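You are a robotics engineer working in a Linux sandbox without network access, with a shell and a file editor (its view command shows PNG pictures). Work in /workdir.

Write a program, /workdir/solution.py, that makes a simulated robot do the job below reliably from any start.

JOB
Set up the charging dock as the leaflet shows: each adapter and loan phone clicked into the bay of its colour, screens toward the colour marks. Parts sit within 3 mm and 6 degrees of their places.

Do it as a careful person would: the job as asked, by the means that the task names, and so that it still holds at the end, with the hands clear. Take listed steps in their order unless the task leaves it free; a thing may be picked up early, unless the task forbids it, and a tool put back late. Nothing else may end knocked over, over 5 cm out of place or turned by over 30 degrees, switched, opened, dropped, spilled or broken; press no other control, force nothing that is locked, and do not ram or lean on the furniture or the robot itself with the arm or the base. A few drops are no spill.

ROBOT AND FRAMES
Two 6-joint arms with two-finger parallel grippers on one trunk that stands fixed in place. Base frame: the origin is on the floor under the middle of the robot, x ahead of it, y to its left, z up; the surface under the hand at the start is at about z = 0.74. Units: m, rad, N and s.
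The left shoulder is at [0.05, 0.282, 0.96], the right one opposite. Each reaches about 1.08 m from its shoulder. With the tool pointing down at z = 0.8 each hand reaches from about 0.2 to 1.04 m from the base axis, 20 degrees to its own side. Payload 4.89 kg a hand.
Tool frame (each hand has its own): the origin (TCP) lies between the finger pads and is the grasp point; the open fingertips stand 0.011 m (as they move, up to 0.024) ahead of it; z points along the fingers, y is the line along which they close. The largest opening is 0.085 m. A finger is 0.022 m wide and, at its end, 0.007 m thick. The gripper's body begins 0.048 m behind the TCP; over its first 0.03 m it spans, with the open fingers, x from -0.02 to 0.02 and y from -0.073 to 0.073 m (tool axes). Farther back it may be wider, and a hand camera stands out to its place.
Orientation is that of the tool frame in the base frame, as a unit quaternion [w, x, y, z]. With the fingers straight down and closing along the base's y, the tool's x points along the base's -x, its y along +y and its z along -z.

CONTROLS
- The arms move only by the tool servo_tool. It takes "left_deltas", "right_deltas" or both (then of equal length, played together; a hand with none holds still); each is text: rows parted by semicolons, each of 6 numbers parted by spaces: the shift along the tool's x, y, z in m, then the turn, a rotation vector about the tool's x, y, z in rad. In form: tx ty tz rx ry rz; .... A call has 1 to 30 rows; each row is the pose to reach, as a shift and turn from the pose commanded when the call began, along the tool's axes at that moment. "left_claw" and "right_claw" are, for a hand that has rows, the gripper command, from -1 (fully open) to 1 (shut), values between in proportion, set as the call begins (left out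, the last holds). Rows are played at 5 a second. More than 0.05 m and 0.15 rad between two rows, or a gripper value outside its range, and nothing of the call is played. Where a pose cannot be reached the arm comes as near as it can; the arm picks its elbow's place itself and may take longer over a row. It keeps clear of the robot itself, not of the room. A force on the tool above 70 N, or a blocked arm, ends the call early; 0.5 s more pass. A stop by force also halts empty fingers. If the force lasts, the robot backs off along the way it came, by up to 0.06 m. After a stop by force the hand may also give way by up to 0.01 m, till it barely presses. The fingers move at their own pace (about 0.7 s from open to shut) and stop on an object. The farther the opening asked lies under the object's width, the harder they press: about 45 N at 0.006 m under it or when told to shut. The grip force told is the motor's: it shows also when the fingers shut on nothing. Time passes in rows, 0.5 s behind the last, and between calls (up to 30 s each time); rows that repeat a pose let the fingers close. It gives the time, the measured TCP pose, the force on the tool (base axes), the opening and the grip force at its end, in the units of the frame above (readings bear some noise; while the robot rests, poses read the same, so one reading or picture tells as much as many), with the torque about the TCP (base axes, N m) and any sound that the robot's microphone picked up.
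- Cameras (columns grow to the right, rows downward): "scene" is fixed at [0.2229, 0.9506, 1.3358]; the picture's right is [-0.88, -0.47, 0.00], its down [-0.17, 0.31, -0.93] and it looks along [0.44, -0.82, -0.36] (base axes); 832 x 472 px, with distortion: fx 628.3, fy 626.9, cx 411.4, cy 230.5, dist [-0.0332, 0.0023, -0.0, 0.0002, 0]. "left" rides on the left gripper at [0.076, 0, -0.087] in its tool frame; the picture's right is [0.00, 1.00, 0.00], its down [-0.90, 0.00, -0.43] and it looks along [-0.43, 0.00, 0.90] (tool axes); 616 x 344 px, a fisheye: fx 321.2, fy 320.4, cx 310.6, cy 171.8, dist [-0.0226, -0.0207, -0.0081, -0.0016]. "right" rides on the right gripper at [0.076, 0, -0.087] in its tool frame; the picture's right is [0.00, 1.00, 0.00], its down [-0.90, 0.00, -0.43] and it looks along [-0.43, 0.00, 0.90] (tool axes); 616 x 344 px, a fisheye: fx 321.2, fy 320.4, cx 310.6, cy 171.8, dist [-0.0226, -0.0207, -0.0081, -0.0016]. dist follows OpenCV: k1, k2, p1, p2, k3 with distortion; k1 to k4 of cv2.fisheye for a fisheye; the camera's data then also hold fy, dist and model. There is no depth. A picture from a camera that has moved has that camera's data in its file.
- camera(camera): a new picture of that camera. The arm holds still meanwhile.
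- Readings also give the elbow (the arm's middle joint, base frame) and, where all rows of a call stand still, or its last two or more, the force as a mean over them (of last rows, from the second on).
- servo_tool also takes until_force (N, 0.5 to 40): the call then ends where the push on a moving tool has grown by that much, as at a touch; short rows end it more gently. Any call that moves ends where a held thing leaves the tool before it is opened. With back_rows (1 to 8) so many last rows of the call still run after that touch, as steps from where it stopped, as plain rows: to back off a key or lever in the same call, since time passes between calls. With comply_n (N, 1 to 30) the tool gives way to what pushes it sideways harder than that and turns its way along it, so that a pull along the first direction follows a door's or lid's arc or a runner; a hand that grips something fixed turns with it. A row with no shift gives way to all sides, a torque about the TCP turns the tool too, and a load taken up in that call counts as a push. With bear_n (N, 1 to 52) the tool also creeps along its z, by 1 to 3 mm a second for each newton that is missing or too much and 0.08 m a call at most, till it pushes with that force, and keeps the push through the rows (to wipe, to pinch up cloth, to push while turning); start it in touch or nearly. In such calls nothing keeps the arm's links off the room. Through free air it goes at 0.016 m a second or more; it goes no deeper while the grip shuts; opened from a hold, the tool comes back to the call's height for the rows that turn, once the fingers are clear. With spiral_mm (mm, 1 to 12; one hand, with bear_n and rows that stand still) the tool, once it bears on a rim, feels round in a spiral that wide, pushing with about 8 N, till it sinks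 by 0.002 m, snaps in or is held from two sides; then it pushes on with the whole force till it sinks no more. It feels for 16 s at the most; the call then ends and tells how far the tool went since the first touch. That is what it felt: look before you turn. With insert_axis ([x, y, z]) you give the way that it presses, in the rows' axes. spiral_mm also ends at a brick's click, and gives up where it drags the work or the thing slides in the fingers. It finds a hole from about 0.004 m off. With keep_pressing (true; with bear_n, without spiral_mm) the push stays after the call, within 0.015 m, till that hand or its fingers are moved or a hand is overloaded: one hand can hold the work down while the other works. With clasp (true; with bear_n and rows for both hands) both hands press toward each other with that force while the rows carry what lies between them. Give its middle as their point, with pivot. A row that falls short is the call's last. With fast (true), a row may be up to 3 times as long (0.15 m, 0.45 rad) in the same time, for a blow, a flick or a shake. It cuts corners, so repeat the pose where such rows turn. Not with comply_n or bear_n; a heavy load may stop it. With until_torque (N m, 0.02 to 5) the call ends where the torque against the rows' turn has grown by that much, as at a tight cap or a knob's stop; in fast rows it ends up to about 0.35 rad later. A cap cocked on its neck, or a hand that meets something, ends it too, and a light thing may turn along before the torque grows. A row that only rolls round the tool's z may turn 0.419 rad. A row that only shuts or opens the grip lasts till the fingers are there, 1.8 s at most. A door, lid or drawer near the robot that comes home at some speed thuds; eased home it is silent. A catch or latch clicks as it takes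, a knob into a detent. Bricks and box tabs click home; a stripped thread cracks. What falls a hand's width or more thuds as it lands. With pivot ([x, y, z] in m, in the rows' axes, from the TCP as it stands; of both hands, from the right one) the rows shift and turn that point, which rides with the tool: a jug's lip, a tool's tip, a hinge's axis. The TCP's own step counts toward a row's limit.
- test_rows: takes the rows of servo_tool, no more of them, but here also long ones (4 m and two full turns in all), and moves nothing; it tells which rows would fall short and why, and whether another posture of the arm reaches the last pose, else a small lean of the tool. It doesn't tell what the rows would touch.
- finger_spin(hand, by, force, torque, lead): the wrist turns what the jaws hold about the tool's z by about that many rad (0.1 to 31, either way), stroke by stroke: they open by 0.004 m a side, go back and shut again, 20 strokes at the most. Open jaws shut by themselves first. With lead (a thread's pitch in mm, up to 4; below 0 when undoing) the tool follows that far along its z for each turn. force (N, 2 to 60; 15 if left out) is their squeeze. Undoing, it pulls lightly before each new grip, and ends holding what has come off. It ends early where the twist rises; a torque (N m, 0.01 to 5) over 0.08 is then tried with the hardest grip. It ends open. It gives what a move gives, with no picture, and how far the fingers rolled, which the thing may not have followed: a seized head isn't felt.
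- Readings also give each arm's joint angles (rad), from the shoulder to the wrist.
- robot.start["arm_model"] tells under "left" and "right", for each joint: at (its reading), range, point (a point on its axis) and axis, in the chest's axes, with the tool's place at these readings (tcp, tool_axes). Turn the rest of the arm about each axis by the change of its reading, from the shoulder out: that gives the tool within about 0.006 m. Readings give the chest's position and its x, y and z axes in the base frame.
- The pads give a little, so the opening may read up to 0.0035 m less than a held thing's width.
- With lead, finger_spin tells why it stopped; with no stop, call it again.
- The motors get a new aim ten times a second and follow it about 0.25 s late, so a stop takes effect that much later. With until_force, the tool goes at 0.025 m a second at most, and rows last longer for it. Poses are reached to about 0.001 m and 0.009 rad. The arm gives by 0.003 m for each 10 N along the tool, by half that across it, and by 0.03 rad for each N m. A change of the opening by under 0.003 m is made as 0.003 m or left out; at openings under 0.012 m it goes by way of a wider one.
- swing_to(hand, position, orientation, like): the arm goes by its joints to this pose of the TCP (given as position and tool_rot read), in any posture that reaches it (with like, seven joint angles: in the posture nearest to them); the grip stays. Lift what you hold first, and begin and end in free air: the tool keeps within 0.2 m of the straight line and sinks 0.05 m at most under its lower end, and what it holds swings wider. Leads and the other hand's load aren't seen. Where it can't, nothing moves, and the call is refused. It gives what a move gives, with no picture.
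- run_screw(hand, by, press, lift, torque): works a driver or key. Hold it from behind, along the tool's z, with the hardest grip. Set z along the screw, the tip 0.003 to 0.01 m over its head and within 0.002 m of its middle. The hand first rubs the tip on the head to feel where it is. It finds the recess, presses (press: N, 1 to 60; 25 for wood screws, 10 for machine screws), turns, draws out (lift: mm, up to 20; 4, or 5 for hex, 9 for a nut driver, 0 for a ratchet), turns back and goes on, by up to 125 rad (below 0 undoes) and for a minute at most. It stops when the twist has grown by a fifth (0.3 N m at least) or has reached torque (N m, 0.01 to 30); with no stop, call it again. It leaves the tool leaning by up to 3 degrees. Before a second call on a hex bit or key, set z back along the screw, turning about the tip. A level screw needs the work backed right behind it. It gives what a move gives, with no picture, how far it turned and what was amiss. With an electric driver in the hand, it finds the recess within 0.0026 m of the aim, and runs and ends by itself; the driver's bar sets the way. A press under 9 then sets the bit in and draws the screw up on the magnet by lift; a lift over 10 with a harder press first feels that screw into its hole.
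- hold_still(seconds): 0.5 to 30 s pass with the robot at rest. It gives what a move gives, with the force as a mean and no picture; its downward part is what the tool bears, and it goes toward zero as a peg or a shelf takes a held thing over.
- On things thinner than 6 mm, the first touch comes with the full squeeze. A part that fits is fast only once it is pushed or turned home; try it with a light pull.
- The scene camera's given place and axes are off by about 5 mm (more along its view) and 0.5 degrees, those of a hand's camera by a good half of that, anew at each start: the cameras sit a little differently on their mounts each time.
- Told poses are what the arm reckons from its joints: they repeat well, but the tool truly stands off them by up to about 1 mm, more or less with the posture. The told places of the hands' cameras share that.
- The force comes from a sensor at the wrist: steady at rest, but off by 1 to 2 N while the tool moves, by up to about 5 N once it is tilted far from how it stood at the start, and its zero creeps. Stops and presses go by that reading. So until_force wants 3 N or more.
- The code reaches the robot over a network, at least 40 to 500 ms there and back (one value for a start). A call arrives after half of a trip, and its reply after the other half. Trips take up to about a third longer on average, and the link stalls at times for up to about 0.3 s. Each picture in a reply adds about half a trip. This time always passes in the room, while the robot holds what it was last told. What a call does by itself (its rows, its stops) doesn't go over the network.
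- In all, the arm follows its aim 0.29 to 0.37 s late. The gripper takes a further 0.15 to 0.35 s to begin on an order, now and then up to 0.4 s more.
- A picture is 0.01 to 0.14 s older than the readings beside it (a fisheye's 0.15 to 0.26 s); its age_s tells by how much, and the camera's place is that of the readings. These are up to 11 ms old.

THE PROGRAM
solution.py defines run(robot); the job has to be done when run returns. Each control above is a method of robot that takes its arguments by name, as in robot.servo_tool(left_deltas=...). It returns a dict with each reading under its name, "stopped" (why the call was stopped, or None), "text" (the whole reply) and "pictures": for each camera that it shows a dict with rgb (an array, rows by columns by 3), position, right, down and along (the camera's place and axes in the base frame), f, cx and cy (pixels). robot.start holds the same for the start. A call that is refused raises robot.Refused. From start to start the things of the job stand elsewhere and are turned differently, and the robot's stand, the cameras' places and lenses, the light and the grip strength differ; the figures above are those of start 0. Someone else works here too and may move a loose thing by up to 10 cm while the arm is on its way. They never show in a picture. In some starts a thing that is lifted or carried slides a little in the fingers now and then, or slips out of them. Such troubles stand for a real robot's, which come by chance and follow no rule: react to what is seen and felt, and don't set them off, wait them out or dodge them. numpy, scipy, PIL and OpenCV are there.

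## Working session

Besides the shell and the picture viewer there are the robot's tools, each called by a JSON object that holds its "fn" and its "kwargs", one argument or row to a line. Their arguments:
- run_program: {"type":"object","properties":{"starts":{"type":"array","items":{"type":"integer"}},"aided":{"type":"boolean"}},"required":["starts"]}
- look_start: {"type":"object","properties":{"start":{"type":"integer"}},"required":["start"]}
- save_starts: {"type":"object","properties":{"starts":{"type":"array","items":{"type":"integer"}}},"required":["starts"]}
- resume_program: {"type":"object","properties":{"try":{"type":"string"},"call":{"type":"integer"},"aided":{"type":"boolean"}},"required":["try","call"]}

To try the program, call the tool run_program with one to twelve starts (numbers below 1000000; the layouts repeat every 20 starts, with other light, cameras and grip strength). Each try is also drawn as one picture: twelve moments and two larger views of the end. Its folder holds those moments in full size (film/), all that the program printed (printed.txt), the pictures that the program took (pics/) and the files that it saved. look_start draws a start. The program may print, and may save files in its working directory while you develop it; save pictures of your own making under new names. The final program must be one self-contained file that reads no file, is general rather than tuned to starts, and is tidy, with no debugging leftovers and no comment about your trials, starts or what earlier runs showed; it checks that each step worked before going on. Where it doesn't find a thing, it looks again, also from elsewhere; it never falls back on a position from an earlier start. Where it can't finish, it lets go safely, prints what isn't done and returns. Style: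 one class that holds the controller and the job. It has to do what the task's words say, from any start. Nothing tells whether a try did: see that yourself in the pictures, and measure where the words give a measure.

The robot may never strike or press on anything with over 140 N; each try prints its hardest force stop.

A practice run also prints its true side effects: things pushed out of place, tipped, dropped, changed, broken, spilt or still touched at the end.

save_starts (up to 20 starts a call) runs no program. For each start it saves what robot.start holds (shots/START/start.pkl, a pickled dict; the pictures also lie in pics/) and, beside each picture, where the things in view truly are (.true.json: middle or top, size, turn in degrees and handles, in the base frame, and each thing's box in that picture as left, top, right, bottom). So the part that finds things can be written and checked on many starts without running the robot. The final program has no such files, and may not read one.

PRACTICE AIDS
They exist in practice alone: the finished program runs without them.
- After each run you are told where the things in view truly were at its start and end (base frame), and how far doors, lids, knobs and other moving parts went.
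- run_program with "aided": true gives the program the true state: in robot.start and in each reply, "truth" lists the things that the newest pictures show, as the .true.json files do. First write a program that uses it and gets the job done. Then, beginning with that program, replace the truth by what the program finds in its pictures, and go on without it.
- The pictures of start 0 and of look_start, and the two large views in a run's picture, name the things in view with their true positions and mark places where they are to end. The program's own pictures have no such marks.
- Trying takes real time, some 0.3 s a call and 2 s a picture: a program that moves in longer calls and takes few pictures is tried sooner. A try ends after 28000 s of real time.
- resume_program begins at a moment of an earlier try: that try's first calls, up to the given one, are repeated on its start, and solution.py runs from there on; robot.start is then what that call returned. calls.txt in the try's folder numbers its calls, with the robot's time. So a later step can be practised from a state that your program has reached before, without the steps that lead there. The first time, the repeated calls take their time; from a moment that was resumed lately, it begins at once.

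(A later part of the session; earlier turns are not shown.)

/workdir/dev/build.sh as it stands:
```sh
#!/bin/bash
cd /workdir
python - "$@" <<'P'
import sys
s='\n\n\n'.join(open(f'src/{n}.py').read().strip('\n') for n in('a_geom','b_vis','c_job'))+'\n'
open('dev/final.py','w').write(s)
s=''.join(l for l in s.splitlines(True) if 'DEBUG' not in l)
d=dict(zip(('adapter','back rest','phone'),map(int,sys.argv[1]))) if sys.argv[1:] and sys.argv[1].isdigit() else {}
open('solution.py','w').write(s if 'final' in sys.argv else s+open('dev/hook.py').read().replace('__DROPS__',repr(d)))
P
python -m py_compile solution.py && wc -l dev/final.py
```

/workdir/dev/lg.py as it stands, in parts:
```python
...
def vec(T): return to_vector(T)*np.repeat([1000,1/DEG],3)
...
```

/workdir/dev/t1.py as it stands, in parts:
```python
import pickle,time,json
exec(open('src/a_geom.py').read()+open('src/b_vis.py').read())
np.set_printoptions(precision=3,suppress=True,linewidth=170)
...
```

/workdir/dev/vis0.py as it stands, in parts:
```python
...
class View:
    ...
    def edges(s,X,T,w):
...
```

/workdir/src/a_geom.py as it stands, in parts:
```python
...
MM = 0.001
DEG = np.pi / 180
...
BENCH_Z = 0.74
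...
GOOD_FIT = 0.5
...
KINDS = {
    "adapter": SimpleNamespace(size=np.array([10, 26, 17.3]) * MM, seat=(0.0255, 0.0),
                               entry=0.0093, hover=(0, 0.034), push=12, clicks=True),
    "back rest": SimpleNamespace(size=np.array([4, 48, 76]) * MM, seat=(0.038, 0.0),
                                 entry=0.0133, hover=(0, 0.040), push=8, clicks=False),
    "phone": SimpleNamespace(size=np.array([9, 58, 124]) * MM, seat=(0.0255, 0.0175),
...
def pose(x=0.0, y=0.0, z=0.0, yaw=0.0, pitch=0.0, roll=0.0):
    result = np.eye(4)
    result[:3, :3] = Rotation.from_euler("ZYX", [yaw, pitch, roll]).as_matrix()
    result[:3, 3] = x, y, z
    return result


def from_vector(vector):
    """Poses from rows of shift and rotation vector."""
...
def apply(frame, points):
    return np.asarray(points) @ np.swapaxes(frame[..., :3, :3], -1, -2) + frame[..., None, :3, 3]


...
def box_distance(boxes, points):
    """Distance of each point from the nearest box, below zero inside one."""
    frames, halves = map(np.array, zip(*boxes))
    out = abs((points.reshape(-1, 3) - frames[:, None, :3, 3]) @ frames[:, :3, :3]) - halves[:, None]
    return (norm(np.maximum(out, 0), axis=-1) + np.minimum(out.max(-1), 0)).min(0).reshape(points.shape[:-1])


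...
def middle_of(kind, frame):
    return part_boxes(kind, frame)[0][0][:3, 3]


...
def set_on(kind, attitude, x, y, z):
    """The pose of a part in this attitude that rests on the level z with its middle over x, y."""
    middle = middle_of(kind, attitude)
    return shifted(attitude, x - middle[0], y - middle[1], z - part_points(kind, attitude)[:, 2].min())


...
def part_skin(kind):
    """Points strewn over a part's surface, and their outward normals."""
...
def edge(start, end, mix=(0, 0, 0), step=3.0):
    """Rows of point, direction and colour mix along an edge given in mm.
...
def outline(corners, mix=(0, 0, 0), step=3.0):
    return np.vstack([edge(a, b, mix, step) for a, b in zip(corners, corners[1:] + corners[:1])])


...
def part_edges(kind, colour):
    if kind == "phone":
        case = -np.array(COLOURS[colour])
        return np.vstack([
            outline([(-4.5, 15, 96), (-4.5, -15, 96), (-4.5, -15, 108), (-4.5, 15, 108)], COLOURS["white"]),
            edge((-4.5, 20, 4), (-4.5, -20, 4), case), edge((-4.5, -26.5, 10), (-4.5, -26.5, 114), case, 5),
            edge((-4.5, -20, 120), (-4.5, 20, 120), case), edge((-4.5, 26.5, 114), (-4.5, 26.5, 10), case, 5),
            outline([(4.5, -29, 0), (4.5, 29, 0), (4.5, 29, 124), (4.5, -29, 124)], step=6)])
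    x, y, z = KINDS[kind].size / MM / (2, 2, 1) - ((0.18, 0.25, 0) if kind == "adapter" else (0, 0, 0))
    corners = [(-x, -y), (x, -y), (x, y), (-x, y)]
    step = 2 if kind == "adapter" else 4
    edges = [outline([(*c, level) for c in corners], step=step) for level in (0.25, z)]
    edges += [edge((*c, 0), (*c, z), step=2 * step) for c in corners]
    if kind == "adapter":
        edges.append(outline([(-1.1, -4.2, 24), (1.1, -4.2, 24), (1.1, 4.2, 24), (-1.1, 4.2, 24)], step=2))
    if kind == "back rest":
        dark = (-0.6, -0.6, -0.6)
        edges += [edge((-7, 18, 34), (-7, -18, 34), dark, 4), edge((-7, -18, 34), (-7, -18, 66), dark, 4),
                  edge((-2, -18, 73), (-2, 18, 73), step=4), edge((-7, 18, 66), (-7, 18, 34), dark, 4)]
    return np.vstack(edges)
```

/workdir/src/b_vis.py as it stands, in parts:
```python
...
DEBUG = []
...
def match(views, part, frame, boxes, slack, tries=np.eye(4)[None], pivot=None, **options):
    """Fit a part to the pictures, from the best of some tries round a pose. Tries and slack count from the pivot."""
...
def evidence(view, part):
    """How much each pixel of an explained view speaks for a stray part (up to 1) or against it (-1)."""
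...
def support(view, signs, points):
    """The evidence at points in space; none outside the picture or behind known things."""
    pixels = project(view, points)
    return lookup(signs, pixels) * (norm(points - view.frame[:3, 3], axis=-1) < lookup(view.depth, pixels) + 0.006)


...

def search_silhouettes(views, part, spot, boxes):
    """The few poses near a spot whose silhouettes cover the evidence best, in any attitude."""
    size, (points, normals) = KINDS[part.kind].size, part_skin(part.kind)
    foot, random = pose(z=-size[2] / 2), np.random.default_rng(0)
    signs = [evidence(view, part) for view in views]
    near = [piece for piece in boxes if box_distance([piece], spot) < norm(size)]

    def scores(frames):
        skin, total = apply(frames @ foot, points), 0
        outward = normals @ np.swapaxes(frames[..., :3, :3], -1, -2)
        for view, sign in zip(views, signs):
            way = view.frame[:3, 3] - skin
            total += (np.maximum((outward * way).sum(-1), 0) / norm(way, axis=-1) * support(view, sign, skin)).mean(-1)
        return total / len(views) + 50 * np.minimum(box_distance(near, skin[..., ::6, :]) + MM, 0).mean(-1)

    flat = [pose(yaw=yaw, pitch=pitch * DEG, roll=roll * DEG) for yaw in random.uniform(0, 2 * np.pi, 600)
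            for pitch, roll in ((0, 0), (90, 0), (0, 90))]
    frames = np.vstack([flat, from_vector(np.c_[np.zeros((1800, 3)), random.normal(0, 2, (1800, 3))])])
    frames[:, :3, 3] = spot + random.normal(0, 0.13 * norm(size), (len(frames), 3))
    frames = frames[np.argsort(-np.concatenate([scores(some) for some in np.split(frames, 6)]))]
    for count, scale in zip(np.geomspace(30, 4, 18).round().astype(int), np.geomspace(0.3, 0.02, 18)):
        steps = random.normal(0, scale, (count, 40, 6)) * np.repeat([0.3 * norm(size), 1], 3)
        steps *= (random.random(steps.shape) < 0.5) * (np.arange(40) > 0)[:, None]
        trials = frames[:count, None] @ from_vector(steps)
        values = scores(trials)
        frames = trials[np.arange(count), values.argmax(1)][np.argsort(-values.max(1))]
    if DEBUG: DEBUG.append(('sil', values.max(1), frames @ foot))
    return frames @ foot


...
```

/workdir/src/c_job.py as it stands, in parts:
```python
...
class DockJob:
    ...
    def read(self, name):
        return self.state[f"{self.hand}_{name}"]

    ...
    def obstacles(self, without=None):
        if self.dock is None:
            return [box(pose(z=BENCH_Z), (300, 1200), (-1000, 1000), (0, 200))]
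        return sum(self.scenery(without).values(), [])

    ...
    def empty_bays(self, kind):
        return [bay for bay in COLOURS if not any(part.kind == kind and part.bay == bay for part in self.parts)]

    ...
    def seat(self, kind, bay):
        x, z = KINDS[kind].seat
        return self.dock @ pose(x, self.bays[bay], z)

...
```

```bash
cd /workdir && cat src/c_job.py
```

```text
# ---------------------------------------------------------------- the job

class DockJob:
    """Drives the arms and does the job. A step that doesn't work raises RuntimeError."""

    def __init__(self, robot):
        self.robot = robot
        self.state = dict(robot.start)
        self.mounts, self.last_seen = {}, {}
        self.dock, self.bays = None, {}
        self.holders, self.leaflets, self.parts = [], [], []
        self.hand = "left"
        self.held = self.grasp = self.origin = None
        self.clicked = False
        self.surveys = 0

    # ------------------------------------------------------------ the working hand

    def read(self, name):
        return self.state[f"{self.hand}_{name}"]

    @property
    def tool(self):
        turn = Rotation.from_quat(np.roll(self.read("tool_rot"), -1))
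        return from_vector(np.r_[self.read("position"), turn.as_rotvec()])

    def servo(self, rows, claw=None, **options):
        """Play rows, and tell whether they ran to their end."""
        options[f"{self.hand}_deltas"] = "; ".join(" ".join(f"{value:.5f}" for value in row) for row in rows)
        if claw is not None:
            options[f"{self.hand}_claw"] = float(claw)
        self.state.update(self.robot.servo_tool(**options))
        self.clicked |= any(line.startswith("heard") and ("snap" in line or "click" in line)
                            for line in self.state["text"].splitlines())
        if self.held:
            self.held.frame = self.tool @ inv(self.grasp)
            if self.read("finger_gap") < 0.002:
                self.lose(self.held, "slipped out of the fingers")
        return not self.state["stopped"]

    def lose(self, part, reason):
        self.held = None
        self.parts = [other for other in self.parts if other is not part]
        self.last_seen[name_of(part)] = [middle_of(part.kind, part.frame)]
        raise RuntimeError(f"the {name_of(part)} {reason}")

    def follow(self, poses, **options):
        return all(self.servo([to_vector(inv(self.tool) @ frame) for frame in poses[first:first + 30]], **options)
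                   for first in range(0, len(poses), 30))

    def move(self, goal, step=0.01, **options):
        return self.follow([*line(self.tool, goal, step), goal], **options)

    def open_to(self, gap):
        if abs(self.read("finger_gap") - gap) > 0.003:
            self.servo(np.zeros((1, 6)), claw=max(-1, 1 - 2 * gap / WIDEST))

    def look(self):
        picture = self.robot.camera(camera=self.hand)["pictures"][self.hand]
        return make_view(picture, self.tool, self.read("finger_gap"), self.mounts.get(self.hand, np.eye(4)))

    # ------------------------------------------------------------ free ways

    def scenery(self, without=None):
        """Boxes round all that is known, sorted by how it looks."""
        other = room_boxes(self.dock) + [piece for frame in self.leaflets for piece in leaflet_boxes(frame)]
        other += [piece for part in self.parts if part is not without for piece in part_boxes(part.kind, part.frame)]
        marks = {colour: [box(self.dock @ pose(y=y), (-8, 8), (-27, 27), (0, 0.1))] for colour, y in self.bays.items()}
        return dict(marks, other=other, dock=dock_boxes(self.dock),
                    wood=[piece for frame in self.holders for piece in holder_boxes(frame)],
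                    bench=[box(self.dock, (-184, 400), (-1000, 1000), (-60, -14))])

    def obstacles(self, without=None):
        if self.dock is None:
            return [box(pose(z=BENCH_Z), (300, 1200), (-1000, 1000), (0, 200))]
        return sum(self.scenery(without).values(), [])

    def route(self, goal):
        """Legs of tool poses that lead clear of everything to the goal, or None."""
        ends = np.array([posture(self.hand, self.tool), posture(self.hand, goal)])
        spheres, boxes = hand_spheres(self.read("finger_gap")), self.obstacles(self.held)
        if self.held:
            spheres = np.vstack([spheres, np.pad(part_points(self.held.kind, inv(self.grasp)), ((0, 0), (0, 1)))])
        room = clearance(self.hand, ends, spheres, boxes)
        if not in_reach(ends[1]) or room[1] < 0.004:
            return None
        for rises in sorted(product((0, 0.06, 0.12, 0.2, 0.32, 0.5), repeat=2), key=sum):
            lifted = ends - np.outer(rises, np.eye(6)[1])
            stops = [ends[0], *lifted[np.nonzero(rises)], ends[1]]
            path = np.vstack([sweep(self.hand, a, b, 0.01) for a, b in zip(stops, stops[1:])])
            ramp = 0.001 * (np.arange(len(path)) - 2)
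            wanted = np.minimum(np.minimum(room[0] + ramp, room[1] + ramp[::-1]), 0.018)
            if (clearance(self.hand, path, spheres, boxes) > wanted).all():
                step = 0.025 if self.held else 0.038
                return [arm_shape(self.hand, sweep(self.hand, a, b, step))[0] for a, b in zip(stops, stops[1:])]
        return None

    def travel(self, *goals):
        """Go to the first of the goals that has a free way."""
        legs = next(filter(None, map(self.route, goals)), None)
        if not legs:
            raise RuntimeError(f"there is no free way for the {self.hand} hand")
        for leg in legs:
            if not self.follow([*leg, leg[-1]]) or stride(self.tool, leg[-1]) > 0.015:
                raise RuntimeError(f"the {self.hand} hand was held up on its way")

    def park(self):
        if stride(self.tool, home(self.hand)) > 0.02:
            self.travel(home(self.hand))

    def use(self, hand):
        if hand != self.hand:
            self.park()
            self.hand = hand

    # ------------------------------------------------------------ finding things

    def look_at(self, target, distance, yaw=0, pitch=25):
        """A picture of a point from about this side, or None where the hand can't get there."""
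        eyes = (eye_pose(target - (back, 0, 0), distance + away, yaw * turn, pitch + (25 - pitch) * ease)
                for turn, back, ease, away in product((1, 0.6), (0, 0.05, 0.1, 0.2), (0, 0.4), (0, 0.06)))
        eye = next(filter(self.route, eyes), None)
        if eye is None:
            return None
        self.travel(eye)
        return self.look()

    def look_round(self, sights):
        return list(filter(None, (self.look_at(*sight) for sight in sights)))

    def overview(self):
        view = self.look_at((self.dock @ pose(-0.03, 0.04 * SIDES[self.hand]))[:3, 3], 0.42, pitch=22)
        if view is None:
            raise RuntimeError(f"the {self.hand} hand can't get over the bench")
        return view

    def find_dock(self):
        for hand, (ahead, distance), aside in product(("right", "left"), ((0.8, 0.53), (0.76, 0.47)), (0, 0.1, -0.1)):
            self.use(hand)
            self.travel(eye_pose((ahead, aside, BENCH_Z), distance, pitch=40))
            if found := find_dock(self.look()):
                self.dock, self.bays = found
                self.leaflets = [self.dock @ pose(0.085, y, -DOCK_HEIGHT) for y in (-0.02, 0.14)]
                return
        raise RuntimeError("the dock is not to be seen")

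    def scan(self):
        """Pictures of the working hand's half of the bench, from other places each time."""
        shift, views = (0, 0.03, -0.03)[self.surveys % 3], []
        for x, y, pitch in ((-0.09, 0.31, 8), (0.12, 0.31, 22), (0.12, 0.12, 22), (-0.09, 0.10, 8)):
            x, y, _ = self.dock[:3, 3] + (x - abs(shift), (y + shift) * SIDES[self.hand], 0)
            self.travel(*[eye_pose((x - back, y, BENCH_Z), 0.42, pitch=pitch + lean)
                          for back in (0, 0.05, 0.1, 0.2) for lean in (0, 7, 14)])
            self.open_to(WIDEST)
            views.append(self.look())
        return views

    def calibrate(self, views):
        """See the marks from some more sides, to learn how the camera sits on the hand."""
        target = (self.dock @ pose(y=0.06 * SIDES[self.hand]))[:3, 3]
        views = views + self.look_round([(target, 0.29, -70, 25), (target, 0.30, 0, 40),
                                         (target, 0.29, 70, 25), (target, 0.27, 0, 22)])
        mount, dock, miss = fit_mount(views, self.dock, mark_edges(self.bays))
        if miss > 0.6:
            raise RuntimeError(f"the {self.hand} camera's views of the marks don't agree")
        self.mounts[self.hand], self.dock = mount, dock

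    def survey(self):
        """Look over the whole bench, and find all parts that are not yet in the dock."""
        if self.dock is None:
            self.find_dock()
        views = []
        for hand in sorted(SIDES, key=lambda hand: hand != self.hand):
            self.use(hand)
            views += self.scan()
            if hand not in self.mounts:
                self.calibrate(views[-4:])
        self.surveys += 1
        self.take_stock(views)
        for view in views:
            explain(view, self.scenery())
        for part in self.missing():
            self.search(part, views)

    def take_stock(self, views):
        self.leaflets = find_leaflet(views, self.dock) or self.leaflets
        self.holders = find_holders(views, self.dock)
        self.parts = [part for part in self.parts
                      if part.bay or not part.racked and not is_gone(views, *part_boxes(part.kind, part.frame)[0])]
        for holder in self.holders:
            for part in find_racked(views, holder):
                if name_of(part) in map(name_of, self.missing()) and \
                        all(apart(part.frame, other.frame)[0] > 0.01 for other in self.parts):
                    self.parts.append(part)

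    def missing(self):
        wanted = Counter((kind, None if kind == "back rest" else colour) for kind in KINDS for colour in COLOURS)
        wanted.subtract((part.kind, part.colour) for part in self.parts)
        return [new_part(*name) for name in wanted.elements()]

    def search(self, part, views):
        """Look closely at the likeliest places of a part that is in no holder."""
        distance = 0.19 + 0.7 * KINDS[part.kind].size[2]
        sides = [(-75, 45), (0, 12), (75, 45)]
        if part.kind != "adapter":
            sides += [(55, 68), (0, 68), (-55, 68)]
        best, *others = find_spots(views, part, self.dock, self.obstacles(), 3)
        for spot in [best, *self.last_seen.get(name_of(part), []), *others]:
            if spot[1] * SIDES[self.hand] < -0.05:
                self.use(OTHER[self.hand])
            near = self.look_round((spot, distance, *side) for side in sides)
            for view in near:
                explain(view, self.scenery())
            part.frame = find_stray(near, part, spot, self.obstacles()) if len(near) > 1 else None
            if part.frame is not None:
                self.parts.append(part)
                return

    def has_changed(self):
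        """Whether a holder or a loose adapter is no longer where it was seen."""
        views = [self.overview()]
        boxes = [holder_boxes(frame)[0] for frame in self.holders]
        boxes += [part_boxes(part.kind, part.frame)[0] for part in self.loose("adapter")]
        return any(is_gone(views, *piece) for piece in boxes)

    def see_part(self, part, reach):
        """Look at a part that rests near where it was seen last."""
        tries = offsets(span(reach, 0.0007), span(reach, 0.0007), yaw=span(reach * 20, 2 * DEG))
        pivot = upright(self.tool, middle_of(part.kind, part.frame))
        fit = match([self.look()], part, part.frame, self.obstacles(part), STANDING, tries, pivot)
        if fit.quality < GOOD_FIT:
            self.lose(part, "is not where it was")
        part.frame = fit.frame

    def see_held(self, view, anew=False):
        """Find how the part lies in the fingers: as before, unless it has plainly slid."""
        part, boxes = self.held, self.obstacles(self.held)
        pads = upright(self.tool, (self.tool @ pose(z=0.012))[:3, 3])
        slides = offsets(z=np.arange(-16, 3, 0.5) * MM, pitch=span(10, 1) * DEG)
        kept = match([view], part, part.frame, boxes, GRIPPED, pivot=pads)
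        slid = match([view], part, part.frame, boxes, SLID, slides, pads)
        if anew or slid.quality > kept.quality + 0.05 and misfit(part.kind, kept.frame, slid.frame).mean() > 0.0015:
            kept = slid
        part.frame, self.grasp = kept.frame, inv(kept.frame) @ self.tool

    def see_dock(self, view):
        """The dock's pose as this one picture has it."""
        frame, quality, _ = fit_edges([view], self.dock, mark_edges(self.bays), self.obstacles(), FIXED, (5, 3, 1.5))
        return frame if quality > GOOD_FIT else self.dock

    # ------------------------------------------------------------ planning

    def loose(self, kind):
        return [part for part in self.parts if part.kind == kind and not part.bay]

    def empty_bays(self, kind):
        return [bay for bay in COLOURS if not any(part.kind == kind and part.bay == bay for part in self.parts)]

    def open_bays(self, kind):
        """The bays that are ready for a part of this kind."""
        unready = self.empty_bays("adapter") + self.empty_bays("back rest") if kind == "phone" else []
        return [bay for bay in self.empty_bays(kind) if bay not in unready]

    def seat(self, kind, bay):
        x, z = KINDS[kind].seat
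        return self.dock @ pose(x, self.bays[bay], z)

    def seats(self, part):
        """The bays that a part may go to, with its poses there."""
        return [(bay, frame) for bay in self.open_bays(part.kind) if part.colour in (bay, None)
                for frame in twins(part.kind, self.seat(part.kind, bay))]

    def bay_of(self, part):
        """The bay in which a part already stands as it should, if perhaps not yet pushed home."""
        for bay, seat in self.seats(part):
            distance, angle = apart(seat, part.frame)
            if distance < 0.009 and norm(seat[:2, 3] - part.frame[:2, 3]) < 0.004 and angle < 7 * DEG:
                return bay
        return None

    def bench_places(self, part, attitudes):
        """Poses at the roomiest spots of the bench before the dock."""
        boxes = [piece for sort, pieces in self.scenery(part).items() if sort != "bench" for piece in pieces]
        spots = apply(self.dock, [(x, y, -DOCK_HEIGHT) for x in (-0.075, -0.1) for y in span(0.24, 0.04)])
        room = np.minimum(box_distance(boxes, spots), 0.04 + 0.4 * KINDS[part.kind].size[2])
        spots = spots[np.argsort(0.05 * norm(spots - self.dock[:3, 3], axis=1) - room)[:6]]
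        places = [set_on(part.kind, attitude, *spot) for spot in spots for attitude in attitudes]
        return [place for place in places if box_distance(boxes, part_points(part.kind, place)).min() > 0.01]

    def stopovers(self, part):
        """Where a part can be laid, and where it can be stood, to be taken anew."""
        lying = self.bench_places(part, [pose(yaw=yaw * DEG, pitch=-np.pi / 2) @ pose(yaw=turn * DEG)
                                         for yaw in (35, -35, 0)
                                         for turn in range(0, 360, 90 if part.kind == "adapter" else 180)])
        if part.kind == "adapter":
            return lying, self.bench_places(part, [pose(yaw=(yaw + turn) * DEG)
                                                   for yaw in (0, 45, -45, 90) for turn in (0, 180)])
        bays = sorted(self.open_bays(part.kind), key=lambda bay: bay != part.colour)
        return lying, [self.seat(part.kind, bay) @ pose(yaw=turn) for turn in (0, np.pi) for bay in bays]

    def holds(self, part, place, grips):
        """The ways to take hold of a part at this place, cheapest first."""
        boxes, found = self.obstacles(part), []
        for hand, way in product(SIDES, grips):
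            effort, gap = min((access(hand, place @ way.grasp, way.width + spare, boxes) + extra, way.width + spare)
                              for spare, extra in ((0.012, 0), (0.006, 0.7)))
            if np.isfinite(effort):
                found.append(SimpleNamespace(**vars(way) | dict(hand=hand, gap=gap, cost=way.cost + effort)))
        return sorted(found, key=lambda hold: hold.cost)

    def best_hold(self, part, holds, goal):
        """The cheapest hold with which the part can also be put at the goal, or None."""
        boxes, best, least = self.obstacles(part), None, np.inf
        for hold in holds:
            tool = goal @ hold.grasp
            sees_marks = tool[:3, 1] @ self.dock[:3, 1] > 0.9
            if hold.cost < least and (sees_marks or not self.in_dock(goal)):
                cost = hold.cost + access(hold.hand, tool, hold.width + RELEASE, boxes)
                if cost < least:
                    best, least = hold, cost
        return best

    def in_dock(self, frame):
        return frame[2, 3] > self.dock[2, 3] - MM and frame[2, 2] > 0.9

    def first_move(self, part, place, stages):
        """The hold and goal that begin a way through one goal of each stage, or None."""
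        holds = self.holds(part, place, firm_grips(part.kind) + other_grips(part.kind) * (len(stages) > 1))
        for goal in stages[0]:
            hold = self.best_hold(part, holds, goal)
            if hold and (len(stages) == 1 or self.first_move(part, goal, stages[1:])):
                return hold, goal
        return None

    def plan(self, part):
        """The first move of the shortest way to the part's bay, or None."""
        stages = [*self.stopovers(part), [seat for _, seat in self.seats(part)]]
        return next(filter(None, (self.first_move(part, part.frame, stages[-count:]) for count in (1, 2, 3))), None)

    # ------------------------------------------------------------ handling

    def pick(self, part, hold):
        self.use(hold.hand)
        self.open_to(hold.gap)
        self.travel(raised(part.frame @ hold.grasp, LIFT))
        self.see_part(part, 0.006)
        self.move(raised(part.frame @ hold.grasp, 0.035))
        shallow = hold.area < 30
        if not self.move(raised(part.frame @ hold.grasp, 0.002 * shallow), 0.004, until_force=5):
            self.lose(part, "is not free to be gripped")
        self.see_part(part, 0.002)
        if shallow:
            self.move(raised(part.frame @ hold.grasp, -0.004), 0.001, until_force=3)
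            self.move(raised(self.tool, 0.0012))
        elif stride(self.tool, part.frame @ hold.grasp) > 0.0015:
            self.move(part.frame @ hold.grasp)
        self.servo(np.zeros((1, 6)), claw=1)
        if abs(self.read("finger_gap") - hold.width) > 0.003:
            self.lose(part, "was missed by the fingers")
        self.held, self.grasp, self.origin = part, squared(inv(part.frame) @ self.tool, hold.grasp), part.frame
        self.clicked = part.racked = False
        if not self.move(raised(self.tool, LIFT), 0.005, until_force=15):
            self.lose(part, "is caught")
        self.see_held(self.look())

    def release(self):
        self.held = None
        self.open_to(min(self.read("finger_gap") + RELEASE, WIDEST))
        self.move(raised(self.tool, LIFT), 0.015)

    def set_down(self, goal):
        self.travel(raised(goal @ self.grasp, LIFT))
        self.see_held(self.look())
        if self.move(raised(goal @ self.grasp, 0.004), 0.004, until_force=5):
            self.move(raised(goal @ self.grasp, -0.006), 0.001, until_force=3)

    def insert(self, goal):
        """Stand the held part in its guide in the dock; where it lands on the rim, try a little aside."""
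        part, kind, place = self.held, KINDS[self.held.kind], inv(self.dock) @ goal
        if part.kind == "back rest":
            self.travel(*[self.dock @ shifted(place, -0.108, -place[1, 3] * k, 0.02) @ self.grasp for k in (0.2, 0.6, 1)],
                        self.tool)
            self.see_held(self.look(), anew=True)
        self.travel(*[self.dock @ shifted(place, kind.hover[0], 0, kind.hover[1] + z) @ self.grasp for z in (0, 0.02)])
        for x, y in NUDGES:
            for height in (0.006, 0.002):
                view = self.look()
                self.see_held(view)
                aim = self.see_dock(view) @ shifted(place, x * MM, y * MM)
                if not self.move(aim @ pose(z=kind.entry + height) @ self.grasp, 0.004, until_force=6):
                    break
            else:
                self.move(aim @ pose(z=-0.008) @ self.grasp, 0.0015, until_force=kind.push)
                if (inv(aim) @ part.frame)[2, 3] < kind.entry - 0.0025:
                    return
            self.move(shifted(self.tool, z=0.012), 0.004)
        raise RuntimeError(f"the {name_of(part)} did not find its way in")

    def press(self, force):
        self.servo(np.zeros((10, 6)), bear_n=force, insert_axis=[float(value) for value in -self.tool[2, :3]])

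    def carry(self, part, hold, goal):
        self.pick(part, hold)
        if self.in_dock(goal):
            self.insert(goal)
            goal = shifted(goal, z=max(0, part.frame[2, 3] - goal[2, 3]))
            if part.kind == "phone" and hold.area > 100 and self.bay_of(part):
                self.press(28)
        else:
            self.set_down(goal)
        self.release()
        part.frame = goal

    def finish(self, part):
        """Check a part that stands in its bay, and press on its top with the fingertips if it hasn't clicked."""
        kind, bay = KINDS[part.kind], self.bay_of(part)
        hold = min(self.holds(part, part.frame, touches(part.kind)), default=None,
                   key=lambda hold: hold.cost + (hold.hand != self.hand))
        if hold is None:
            self.lose(part, "is out of reach in its bay")
        self.use(hold.hand)
        self.travel(*[raised(part.frame @ hold.grasp, height) for height in (0.02, LIFT)])
        self.see_part(part, 0.003)
        if self.bay_of(part) != bay:
            self.lose(part, "stands askew in its bay")
        if kind.clicks and not self.clicked:
            self.open_to(0.015)
            self.move(raised(part.frame @ hold.grasp, 0.012))
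            self.move(raised(part.frame @ hold.grasp, -0.005), 0.003, until_force=6)
            for force in (28, 38):
                if not self.clicked:
                    self.press(force)
            part.frame = self.tool @ inv(hold.grasp)
            self.move(raised(self.tool, LIFT), 0.015)
            if part.frame[2, 3] > self.seat(part.kind, bay)[2, 3] + 0.002:
                self.lose(part, "did not go home")
        part.frame, part.bay, self.clicked = self.seat(part.kind, bay), bay, False

    def let_go(self):
        """Put back what is held, or else lower it onto what is under it, and clear the hand."""
        if self.held:
            with suppress(RuntimeError):
                self.set_down(self.origin)
        if self.held:
            with suppress(RuntimeError):
                self.move(shifted(self.tool, z=BENCH_Z - self.tool[2, 3]), 0.004, until_force=3)
                self.lose(self.held, "is put down")
        self.release()

    # ------------------------------------------------------------ the order of work

    def advance(self, kind):
        """Bring one part a move nearer to its bay: strays first, and the nearest of those in a holder."""
        for part in sorted(self.loose(kind), key=lambda part: (part.racked, part.frame[0, 3])):
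            if not self.bay_of(part):
                move = self.seats(part) and self.plan(part)
                if not move:
                    continue
                self.carry(part, *move)
            if self.bay_of(part):
                self.finish(part)
            return
        raise RuntimeError(f"no further {kind} is to be seen within reach")

    def work(self):
        known = False
        for kind in KINDS:
            setbacks = 0
            for _ in range(MOST_MOVES):
                if not self.open_bays(kind) or setbacks > MOST_SETBACKS:
                    break
                try:
                    if not known or self.has_changed():
                        self.survey()
                    known = True
                    self.advance(kind)
                except (RuntimeError, self.robot.Refused) as trouble:
                    print(f"Setback: {trouble}.")
                    known, setbacks = False, setbacks + 1
                    self.let_go()
        self.park()

    def run(self):
        try:
            self.work()
        except (RuntimeError, self.robot.Refused) as trouble:
            print(f"Stopped: {trouble}.")
        left = [f"{kind} in the {bay} bay" for kind in KINDS for bay in self.empty_bays(kind)]
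        print("Not done: " + ", ".join(left) + "." if left else "The dock is set up.")


def run(robot):
    DockJob(robot).run()
```

```bash
cd /workdir && ls; ls dev; cat dev/hook.py; cat dev/lg.py; cat dev/t13.py; cat dev/s.sh; cat dev/p.sh; nproc; free -g
```

```text
__pycache__
dev
pics
runs
shots
solution.py
src
start0
a.png
b.png
base.py
build.sh
c.png
cal.py
cal0.pk
cal0.py
cal1.pk
cal12.pkl
cal2.pk
cal3.pk
cal4.pk
cal5.pk
cal6.pk
cal7.pk
cal8.pk
cal9.pk
cls.py
final.py
fitm.py
held.py
hook.py
lay.py
lg.py
m12.pkl
meas.py
meas2.py
meas3.py
mont.py
p.sh
s.sh
scenes0.png
scenes1.png
show.py
src_013
t1.py
t10.py
t11.py
t12.py
t13.py
t2.py
t3.py
t4.py
t5.py
t6.py
t7.py
t8.py
t9.py
vis0.py


# ================= development hooks (never part of the final file)
import pickle, time, traceback, zlib
np.set_printoptions(precision=2, suppress=True, linewidth=200)
LOG = []
DROPS = __DROPS__
def _v(T): return to_vector(T) * np.repeat([1000, 1 / DEG], 3)
def _centre(kind, frame): return apply(frame, [[-.0025 * (kind == 'back rest'), 0, {'a': .012, 'b': .038, 'p': .062}[kind[0]]]])[0]
def _tag(skip): return [f.name for f in traceback.extract_stack() if f.name not in ('g', '_tag', '<lambda>', '<genexpr>', 'look_at', 'look_round', '_follow') + skip]
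def _near(truth, kind, point):
    c = [x for x in truth or [] if x['name'].endswith(kind)]
    return min(c, key=lambda x: norm(x['centre'] - point), default=None)
def _err(truth, part):
    c = _centre(part.kind, part.frame); t = _near(truth, part.kind, c)
    return f"TRUE {((t['centre'] - c) * 1000).round(1)} {t['tilt']}/{np.arccos(np.clip(part.frame[2, 2], -1, 1)) / DEG:.0f}" if t else ''
class _Rob:
    def __init__(s, r): s.r = r; s.start = r.start; s.Refused = r.Refused; s.n = 0; s.job = None; s.truth = None
    def camera(s, camera):
        rep = s.r.camera(camera=camera); s.n += 1; j = s.job; s.truth = rep.get('truth')
        p = dict(rep['pictures'][camera]); p.pop('rgb')
        tag = _tag(('camera', 'look'))[-2:]
        LOG.append(dict(n=s.n, tag=tag, hand=camera, pic=p, tool=j.tool, gap=j.read('finger_gap'), mount=j.mounts.get(camera, np.eye(4)), dock=j.dock, bays=j.bays,
                        holders=list(j.holders), leaflets=list(j.leaflets), parts=[dict(vars(q)) for q in j.parts],
                        held=[i for i, q in enumerate(j.parts) if q is j.held], grasp=j.grasp, truth=rep.get('truth')))
        print(f'#{s.n} pic {camera} {tag}')
        return rep
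    def servo_tool(s, **k):
        rep = s.r.servo_tool(**k); s.n += 1; j = s.job; h = j.hand; err = ''
        extra = [l[:150] for l in rep['text'].split('\n') if not l.startswith(('left_', 'right_', 'chest', 'clock', 'left joints', 'right joints', 'stopped in'))]
        if j.held:
            j.state.update(rep); err = _err(rep.get('truth'), new_part(j.held.kind, None, j.tool @ inv(j.grasp)))
        print(f"#{s.n} {_tag(('servo', 'follow', 'move', 'servo_tool'))[-1]} {h[0]}", {a: b for a, b in k.items() if 'deltas' not in a and 'axis' not in a} or '', rep[h + '_position'], rep[h + '_force'], rep[h + '_finger_gap'], (rep['stopped'] or '')[:75], extra or '', err)
        return rep
_fit = fit_edges
def fit_edges(views, frame, *a, **k):
    r = _fit(views, frame, *a, **k); _fit.last = (getattr(_fit, 'last', [0, 0])[1], r[1]); return r
_stray = find_stray
def find_stray(views, part, spot, boxes):
    r = _stray(views, part, spot, boxes); LOG[-1]['stray'] = (len(views), part.kind, part.colour, spot, r)
    t = _near([x for e in LOG[-len(views):] for x in e['truth'] or []], part.kind, spot)
    print('   STRAY', name_of(part), 'views', len(views), 'spot', (apply(inv(LOG[-1]['dock']), [spot])[0] * 1000).round(), 'q %.2f' % _fit.last[1],
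          t and (t['centre'], t['yaw'], t['tilt']), 'NONE' if r is None else f"x {r[:3, 0]} z {r[:3, 2]} " + _err([t] if t else [], new_part(part.kind, None, r)))
    return r
def _pre(name, pre, post):
    f = getattr(DockJob, name)
    def g(self, *a, **k):
        c = pre(self, *a, **k)
        r = f(self, *a, **k); post(self, c, r, *a, **k); return r
    setattr(DockJob, name, g)
_pre('see_part', lambda s, p, *a, **k: p.frame, lambda s, c, r, p, *a, **k: print('   see_part', name_of(p), _v(inv(c) @ p.frame).round(1), 'q %.2f' % _fit.last[1], _err(s.robot.truth, p)))
_pre('lose', lambda s, p, why: print('   LOSE', name_of(p), why, 'q %.2f' % _fit.last[1], _err(s.robot.truth, p)), None)
_pre('see_held', lambda s, *a, **k: s.held.frame, lambda s, c, r, *a, **k: print('   see_held', name_of(s.held), _v(inv(c) @ s.held.frame).round(1), np.array(_fit.last)))
_pre('see_dock', lambda s, *a: 0, lambda s, c, r, *a: print('   see_dock', _v(inv(s.dock) @ r).round(1), '%.2f' % _fit.last[1]))
_pre('calibrate', lambda s, v: 0, lambda s, c, r, v: print('   mount', _v(s.mounts[s.hand]), _v(s.dock)))
_pre('has_changed', lambda s: 0, lambda s, c, r: r and print('CHANGED'))
_pre('take_stock', lambda s, v: 0, lambda s, c, r, v: print('   stock', len(s.holders), len(s.leaflets), 'missing', [name_of(p) for p in s.missing()]))
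def _planned(s, c, r, p):
    if not r: return print('== NOPLAN', name_of(p), '%.1fs' % (time.process_time() - c))
    h, goal = r
    print('== PLAN', name_of(p), h.hand, 'w %.0f gap %.0f area %.0f cost %.2f tilts %.0f %.0f' % (h.width / MM, h.gap / MM, h.area, h.cost, tilt_of(p.frame @ h.grasp) / DEG, tilt_of(goal @ h.grasp) / DEG),
          '' if s.bay_of(new_part(p.kind, p.colour, goal)) else f'VIA {_v(inv(s.dock) @ goal).round()}', '%.1fs' % (time.process_time() - c))
_pre('plan', lambda s, *a: time.process_time(), _planned)
_travel = DockJob.travel
def travel(self, *goals):
    p = self.held
    if p and self.robot.drops.get(p.kind) and not hasattr(p, 'tried') and abs(self.origin[2, 2]) > .99 and self.grasp[2, 2] < -.7 and not self.in_dock(self.origin):
        p.tried = True
        if self.robot.drops[p.kind].pop(0):
            legs = next(filter(None, map(self.route, goals))); path = np.vstack(legs); k = int(self.robot.rng.uniform(.15, .9) * len(path))
            if k: self.follow(list(path[:k]))
            print('DROP', name_of(p), (inv(self.dock) @ p.frame)[:3, 3] * 1000)
            self.held = None
            self.follow(list(path[k:k + 4]), claw=max(-1, 1 - 2 * (self.read('finger_gap') + .02) / WIDEST))
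            self.servo(np.zeros((3, 6)))
            self.lose(p, 'slipped out of the fingers')
    _travel(self, *goals)
DockJob.travel = travel
def run(robot):
    t0 = time.time(); r = _Rob(robot); j = DockJob(r); r.job = j
    r.rng = np.random.default_rng(zlib.crc32(np.asarray(robot.start['pictures']['scene']['rgb']).tobytes()))
    r.drops = {k: list(r.rng.permutation(4) < n) for k, n in DROPS.items()}
    try:
        j.run()
    except Exception:
        print(traceback.format_exc())
    pickle.dump(LOG, open('log.pkl', 'wb'))
    print(' ' * 2500 + '\n' + 'END', j.state['clock'], 'wall %.0f cpu %.0f' % (time.time() - t0, time.process_time()), {k: j.empty_bays(k) for k in KINDS if j.empty_bays(k)})
import sys,time,pickle,glob,os; sys.path.insert(0,'dev')
from final import *
np.set_printoptions(precision=2,suppress=True,linewidth=190)
def vec(T): return to_vector(T)*np.repeat([1000,1/DEG],3)
def load(run):
    L=pickle.load(open(f'runs/{run}/log.pkl','rb'))
    F=sorted([f for f in glob.glob(f'runs/{run}/pics/*.png') if '/000_' not in f],key=lambda f:int(os.path.basename(f).split('_')[0]))
    assert len(F)==len(L),(len(F),len(L))
    for e,f in zip(L,F): e['file']=f
    return L
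def view(e,mount=None):
    p=dict(e['pic']); p['rgb']=cv2.imread(e['file'])[...,::-1]
    return make_view(p,e['tool'],e['gap'],e['mount'] if mount is None else mount)
def job(e):
    j=DockJob(SimpleNamespace(start={})); j.dock,j.bays,j.holders,j.leaflets=e['dock'],e['bays'],e['holders'],e['leaflets']
    j.parts=[SimpleNamespace(**{'racked':p['kind']!='adapter',**p}) for p in e['parts']]; j.hand=h=e['hand']; j.mounts[h]=e['mount']
    j.held=j.parts[e['held'][0]] if e['held'] else None; j.grasp=e['grasp']
    j.state={h+'_position':e['tool'][:3,3],h+'_tool_rot':np.roll(Rotation.from_matrix(e['tool'][:3,:3]).as_quat(),1),h+'_finger_gap':e['gap']}
    return j
def crop(v,frame,edges,boxes,txt='',S=480,gain=1.3,zoom=1.25,gamma=1):
    P3=apply(frame,edges[:,:3]); P=project(v,P3); ok=in_sight(v,P3,boxes)
    c=(P.min(0)+P.max(0))/2; ext=max((P.max(0)-P.min(0)).max()*zoom,40); s=S/ext
    A=np.array([[-s,0,S/2+s*c[0]],[0,-s,S/2+s*c[1]]])
    im=cv2.warpAffine(np.clip((v.image[...,::-1]/255*gain)**gamma*255,0,255).astype(np.uint8),A,(S,S),flags=cv2.INTER_CUBIC)
    for p in P[ok]: cv2.circle(im,tuple(np.rint(A@np.r_[p,1]).astype(int)),1,(255,0,255),-1)
    cv2.putText(im,txt,(5,15),0,.5,(0,255,255),1)
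    return im
def sheet(ims,cols,f='dev/a.png'):
    ims=list(ims)
    while len(ims)%cols: ims.append(ims[0]*0)
    cv2.imwrite(f,np.vstack([np.hstack(ims[i:i+cols]) for i in range(0,len(ims),cols)]))

def mounts_of(L): return {h:([e for e in L if e['hand']==h][-1]['mount']) for h in SIDES}
def truth_of(es,name):
    out=[]
    for e in es:
        for x in e['truth'] or []:
            if x['name'].endswith(name) and all(norm(np.array(x['centre'])-o['centre'])>.004 for o in out): out.append(x)
    return out
def centre(kind,frame): return apply(frame,[[-.0025*(kind=='back rest'),0,{'a':.012,'b':.038,'p':.062}[kind[0]]]])[0]
from lg import *
import final
for run in sorted(glob.glob('runs/0[01][238]_*')):
    try: L=load(run[5:]); e=[e for e in L if 'find_dock' in e['tag']][0]
    except Exception: continue
    print(find_dock(view(e)) is not None,end=' ')
final.DEBUG.append(0)
for run in ('013_start1','013_start7'):
    L=load(run); M=mounts_of(L); first=[e for e in L if 'pick' in e['tag']][0]; es=[e for e in L if e['n']<first['n'] and e['dock'] is not None]
    V=[view(e,M[e['hand']]) for e in es]; j=job(first); j.parts=[]; j.take_stock(V)
    for c,x in zip(COLOURS,[a for a in ([x for x in e['truth'] if 'adapter' in x['name']] for e in es) if len(a)==4][0]):
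        spot=np.array(x['centre'])+.004; near=sorted([v for v in V if in_sight(v,spot[None],j.obstacles())[0]],key=lambda v:norm(v.frame[:3,3]-spot))[:3]
        t=time.time(); del final.DEBUG[1:]
        for v in near: explain(v,j.scenery())
        F=find_stray(near,new_part('adapter',c),spot,j.obstacles()); T=pose(*x['centre'][:2],.74,(x['yaw']+90)*DEG)
        f=max(final.DEBUG[2][1],key=lambda f:f.weight)
        print(c,[round(norm(v.frame[:3,3]-spot),2) for v in near],None if F is None else vec(inv(T)@F),vec(inv(T)@f.frame),'%.2f'%f.quality,final.DEBUG[1][1],'%.1fs'%(time.time()-t))
#!/bin/bash
# summary of a batch: s.sh 014
for d in runs/$1_start*; do echo "-- $d"; awk '/^#[0-9]+ /{n=$1} /Setback|Stopped|Trace|Error|VIA|NOPLAN|CHANGED|DROP|Not done|NONE/ && !/slipped out/{print n, $0; next} /STRAY/ && seen{print n,$0} /left the tool/{print n,"REAL SLIP"} /== PLAN/{seen=1}' $d/printed.txt | sed 's/  */ /g' | cut -c1-${2:-170} | head -${3:-40}; done
#!/bin/bash
# compact log: p.sh run from to
awk -v a=$2 -v b=$3 '/^#[0-9]+ /{n=substr($1,2)+0} n>=a && n<=b' runs/$1/printed.txt | grep -v "^#.* pic \|^   held\|^ *$\|open_to" | sed 's/stopped in row \([0-9]*\) ([a-z]* hand): the force on the tool changed by as much as *w*/STOP\1/; s/until_force/uf/' | cut -c1-200
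2
               total        used        free      shared  buff/cache   available
Mem:               3           0           3           0           0           3
Swap:              0           0           0
```

```bash
cd /workdir && dev/build.sh && time python dev/t13.py
```

```text
1325 dev/final.py
True True True True True True True True True True red [np.float64(0.32), np.float64(0.4), np.float64(0.44)] [ -0.02  -0.05   0.14  -0.     0.   179.57] [ -0.04  -0.39   0.34  -0.53   2.57 178.63] 0.87 [0.16 0.16 0.16 0.16] 1.8s
yellow [np.float64(0.23), np.float64(0.25), np.float64(0.29)] [  0.08   0.09   0.07  -0.     0.   179.52] [  0.37  -0.     0.29  -1.56   1.04 179.68] 0.88 [0.12 0.12 0.12 0.12] 1.8s
green [np.float64(0.23), np.float64(0.28), np.float64(0.29)] [   0.26   -0.64   -0.41    0.      0.   -179.73] [   0.34   -0.49   -0.56    0.41    0.91 -179.66] 0.95 [0.13 0.13 0.13 0.13] 1.8s
white [np.float64(0.18), np.float64(0.2), np.float64(0.26)] [   0.45    0.28   18.5    -0.76 -179.04    1.3 ] [   0.45    0.28   18.5    -0.76 -179.04    1.3 ] 0.95 [0.16 0.16 0.16 0.16] 1.9s
red [np.float64(0.18), np.float64(0.2), np.float64(0.26)] [  0.06  -0.19  17.75 178.79   0.37  -1.48] [  0.06  -0.19  17.75 178.79   0.37  -1.48] 0.87 [0.15 0.15 0.15 0.15] 1.9s
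yellow [np.float64(0.23), np.float64(0.29), np.float64(0.31)] [-7.04 -0.48  0.79 -2.25 22.42 -0.43] [-7.04 -0.48  0.79 -2.25 22.42 -0.43] 0.78 [0.17 0.17 0.17 0.17] 2.0s
green [np.float64(0.26), np.float64(0.29), np.float64(0.32)] [ 0.13 -0.28 -0.05 -0.   -0.   -0.27] [ 0.46 -0.46  0.05 -0.84 -0.92 -0.73] 0.97 [0.13 0.13 0.12 0.12] 2.0s
white [np.float64(0.25), np.float64(0.26), np.float64(0.27)] [ -0.27   0.11  -0.04   0.     0.   179.37] [ -0.57   0.11   0.08   1.9    0.13 179.38] 0.89 [0.14 0.14 0.14 0.14] 1.9s
real	0m23.890s
user	0m26.954s
sys	0m0.574s
```

```bash
cd /workdir && python - <<'P'
import re
s=open('src/b_vis.py').read()
i=s.index('def search_silhouettes')
s=s[:i]+'''def search_silhouettes(views, part, spot, boxes, flat):
    """The few poses near a spot whose silhouettes cover the evidence best: flat on the bench, or in any attitude."""
    size, (points, normals) = KINDS[part.kind].size, part_skin(part.kind)
    foot, random = pose(z=-size[2] / 2), np.random.default_rng(0)
    signs = [evidence(view, part) for view in views]
    near = [piece for piece in boxes if box_distance([piece], spot) < norm(size) + 0.05]

    def scores(frames):
        skin, total = apply(frames @ foot, points), 0
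        outward = normals @ np.swapaxes(frames[..., :3, :3], -1, -2)
        for view, sign in zip(views, signs):
            way = view.frame[:3, 3] - skin
            total += (np.maximum((outward * way).sum(-1), 0) / norm(way, axis=-1) * support(view, sign, skin)).mean(-1)
        return total / len(views) + 50 * np.minimum(box_distance(near, skin[..., ::6, :]) + MM, 0).mean(-1)

    free = np.array([1, 1, 0, 0, 0, 1] if flat else [1] * 6)
    frames = from_vector(random.normal(0, np.repeat([0.13 * norm(size), 2], 3), (1800, 6)) * free + np.r_[spot, 0, 0, 0])
    if flat:
        frames = frames @ ([pose(), pose(pitch=90 * DEG), pose(roll=90 * DEG)] * 600)
        frames[:, 2, 3] = BENCH_Z + abs(frames[:, 2, :3]) @ size / 2
    frames = frames[np.argsort(-np.concatenate([scores(some) for some in np.split(frames, 3)]))]
    for count, scale in zip(np.geomspace(30, 3, 18).round().astype(int), np.geomspace(0.3, 0.02, 18)):
        steps = random.normal(0, scale, (count, 7 * free.sum(), 6)) * np.repeat([0.3 * norm(size), 1], 3)
        steps *= free * (random.random(steps.shape) < 0.5)
        steps[:, 0] = 0
        trials = from_vector(steps) @ frames[:count, None]
        trials[..., :3, 3] = frames[:count, None, :3, 3] + steps[..., :3]
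        values = scores(trials)
        frames = trials[np.arange(count), values.argmax(1)][np.argsort(-values.max(1))]
    if DEBUG: DEBUG.append(('sil', values.max(1), frames @ foot))
    return frames @ foot


def find_stray(views, part, spot, boxes, guesses):
    """The pose of a part that stands, lies or leans near a spot, or None. Flat on the bench is the likeliest."""
    height, fits = KINDS[part.kind].size[2], []
    flips = [pose(z=z, yaw=yaw, roll=np.pi * (z > 0)) for z in (0, height) for yaw in (0, np.pi)]
    starts = [(frame @ flip, flat) for flat in (True, False)
              for frame in search_silhouettes(views, part, spot, boxes, flat) for flip in flips]
    for frame, flat in starts + [(guess, False) for guess in guesses]:
        middle = middle_of(part.kind, frame)
        fit = match(views, part, set_on(part.kind, frame, *middle[:2], BENCH_Z) if flat else frame, boxes,
                    STANDING if flat else ANYHOW, pivot=pose(*middle), reaches=(7, 5, 3, 2, 1.5))
        fit.weight *= 1.15 if flat else 1
        if DEBUG: DEBUG.append(('fit', flat, fit))
        if fit.quality > GOOD_FIT and fit.frame[2, 2] > -0.9:
            fits.append(fit)
    return max(fits, key=lambda fit: fit.weight).frame if fits else None
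'''
open('src/b_vis.py','w').write(s)
s=open('src/a_geom.py').read()
s=s.replace('''        edges.append(outline([(-1.1, -4.2, 24), (1.1, -4.2, 24), (1.1, 4.2, 24), (-1.1, 4.2, 24)], step=2))
''','''        edges.append(outline([(-1.1, -4.2, 24), (1.1, -4.2, 24), (1.1, 4.2, 24), (-1.1, 4.2, 24)], step=2))
        edges += [edge((0, side, 17), (0, side, 25), step=1) for side in (-4.2, 4.2)]
''')
open('src/a_geom.py','w').write(s)
s=open('src/c_job.py').read()
s=s.replace('''            part.frame = find_stray(near, part, spot, self.obstacles()) if len(near) > 1 else None
''','''            guesses = [seat @ pose(z=0.002, yaw=turn) for turn in (0, np.pi) for bay in self.empty_bays(part.kind)
                       if norm((seat := self.seat(part.kind, bay))[:2, 3] - spot[:2]) < 0.04]
            part.frame = find_stray(near, part, spot, self.obstacles(), guesses) if len(near) > 1 else None
''')
open('src/c_job.py','w').write(s)
s=open('dev/t13.py').read()
s=s.replace("spot,j.obstacles()); T","spot,j.obstacles(),[]); T")
s=s[:s.index("        f=max(final.DEBUG[2]")]+'''        fs=[max([d[2] for d in final.DEBUG[1:] if d[0]=='fit' and d[1]==fl],key=lambda f:f.weight) for fl in (True,False)]
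        print(c,None if F is None else vec(inv(T)@F),['%.2f %.0f'%(f.quality,f.weight) for f in fs],'%.1fs'%(time.time()-t))
'''
open('dev/t13.py','w').write(s)
P
dev/build.sh && time python dev/t13.py
```

```text
1331 dev/final.py
True True True True True True True True True True red [ -0.01   0.     0.13  -0.     0.   179.58] ['0.93 163', '0.89 131'] 2.6s
yellow [   0.39   -0.14    0.36    1.74   -3.02 -179.95] ['0.82 91', '0.90 94'] 2.4s
green [   0.24   -0.63   -0.4     0.      0.   -179.85] ['0.93 124', '0.94 117'] 2.5s
white [  0.39   0.29   0.63  -0.     0.01 179.66] ['0.86 142', '0.95 102'] 2.9s
red [ 0.11 -0.28 -0.09  0.    0.    0.55] ['0.84 131', '0.85 119'] 2.6s
yellow [-0.45  0.24 -0.16 -0.    0.    0.36] ['0.93 154', '0.79 95'] 2.9s
green [ 0.21 -0.71 -0.17 -1.86 -0.49  0.25] ['0.89 107', '0.92 109'] 2.4s
white [ -0.36   0.03  -0.06   0.    -0.   179.34] ['0.89 152', '0.84 118'] 2.5s
real	0m29.644s
user	0m32.543s
sys	0m0.567s
```

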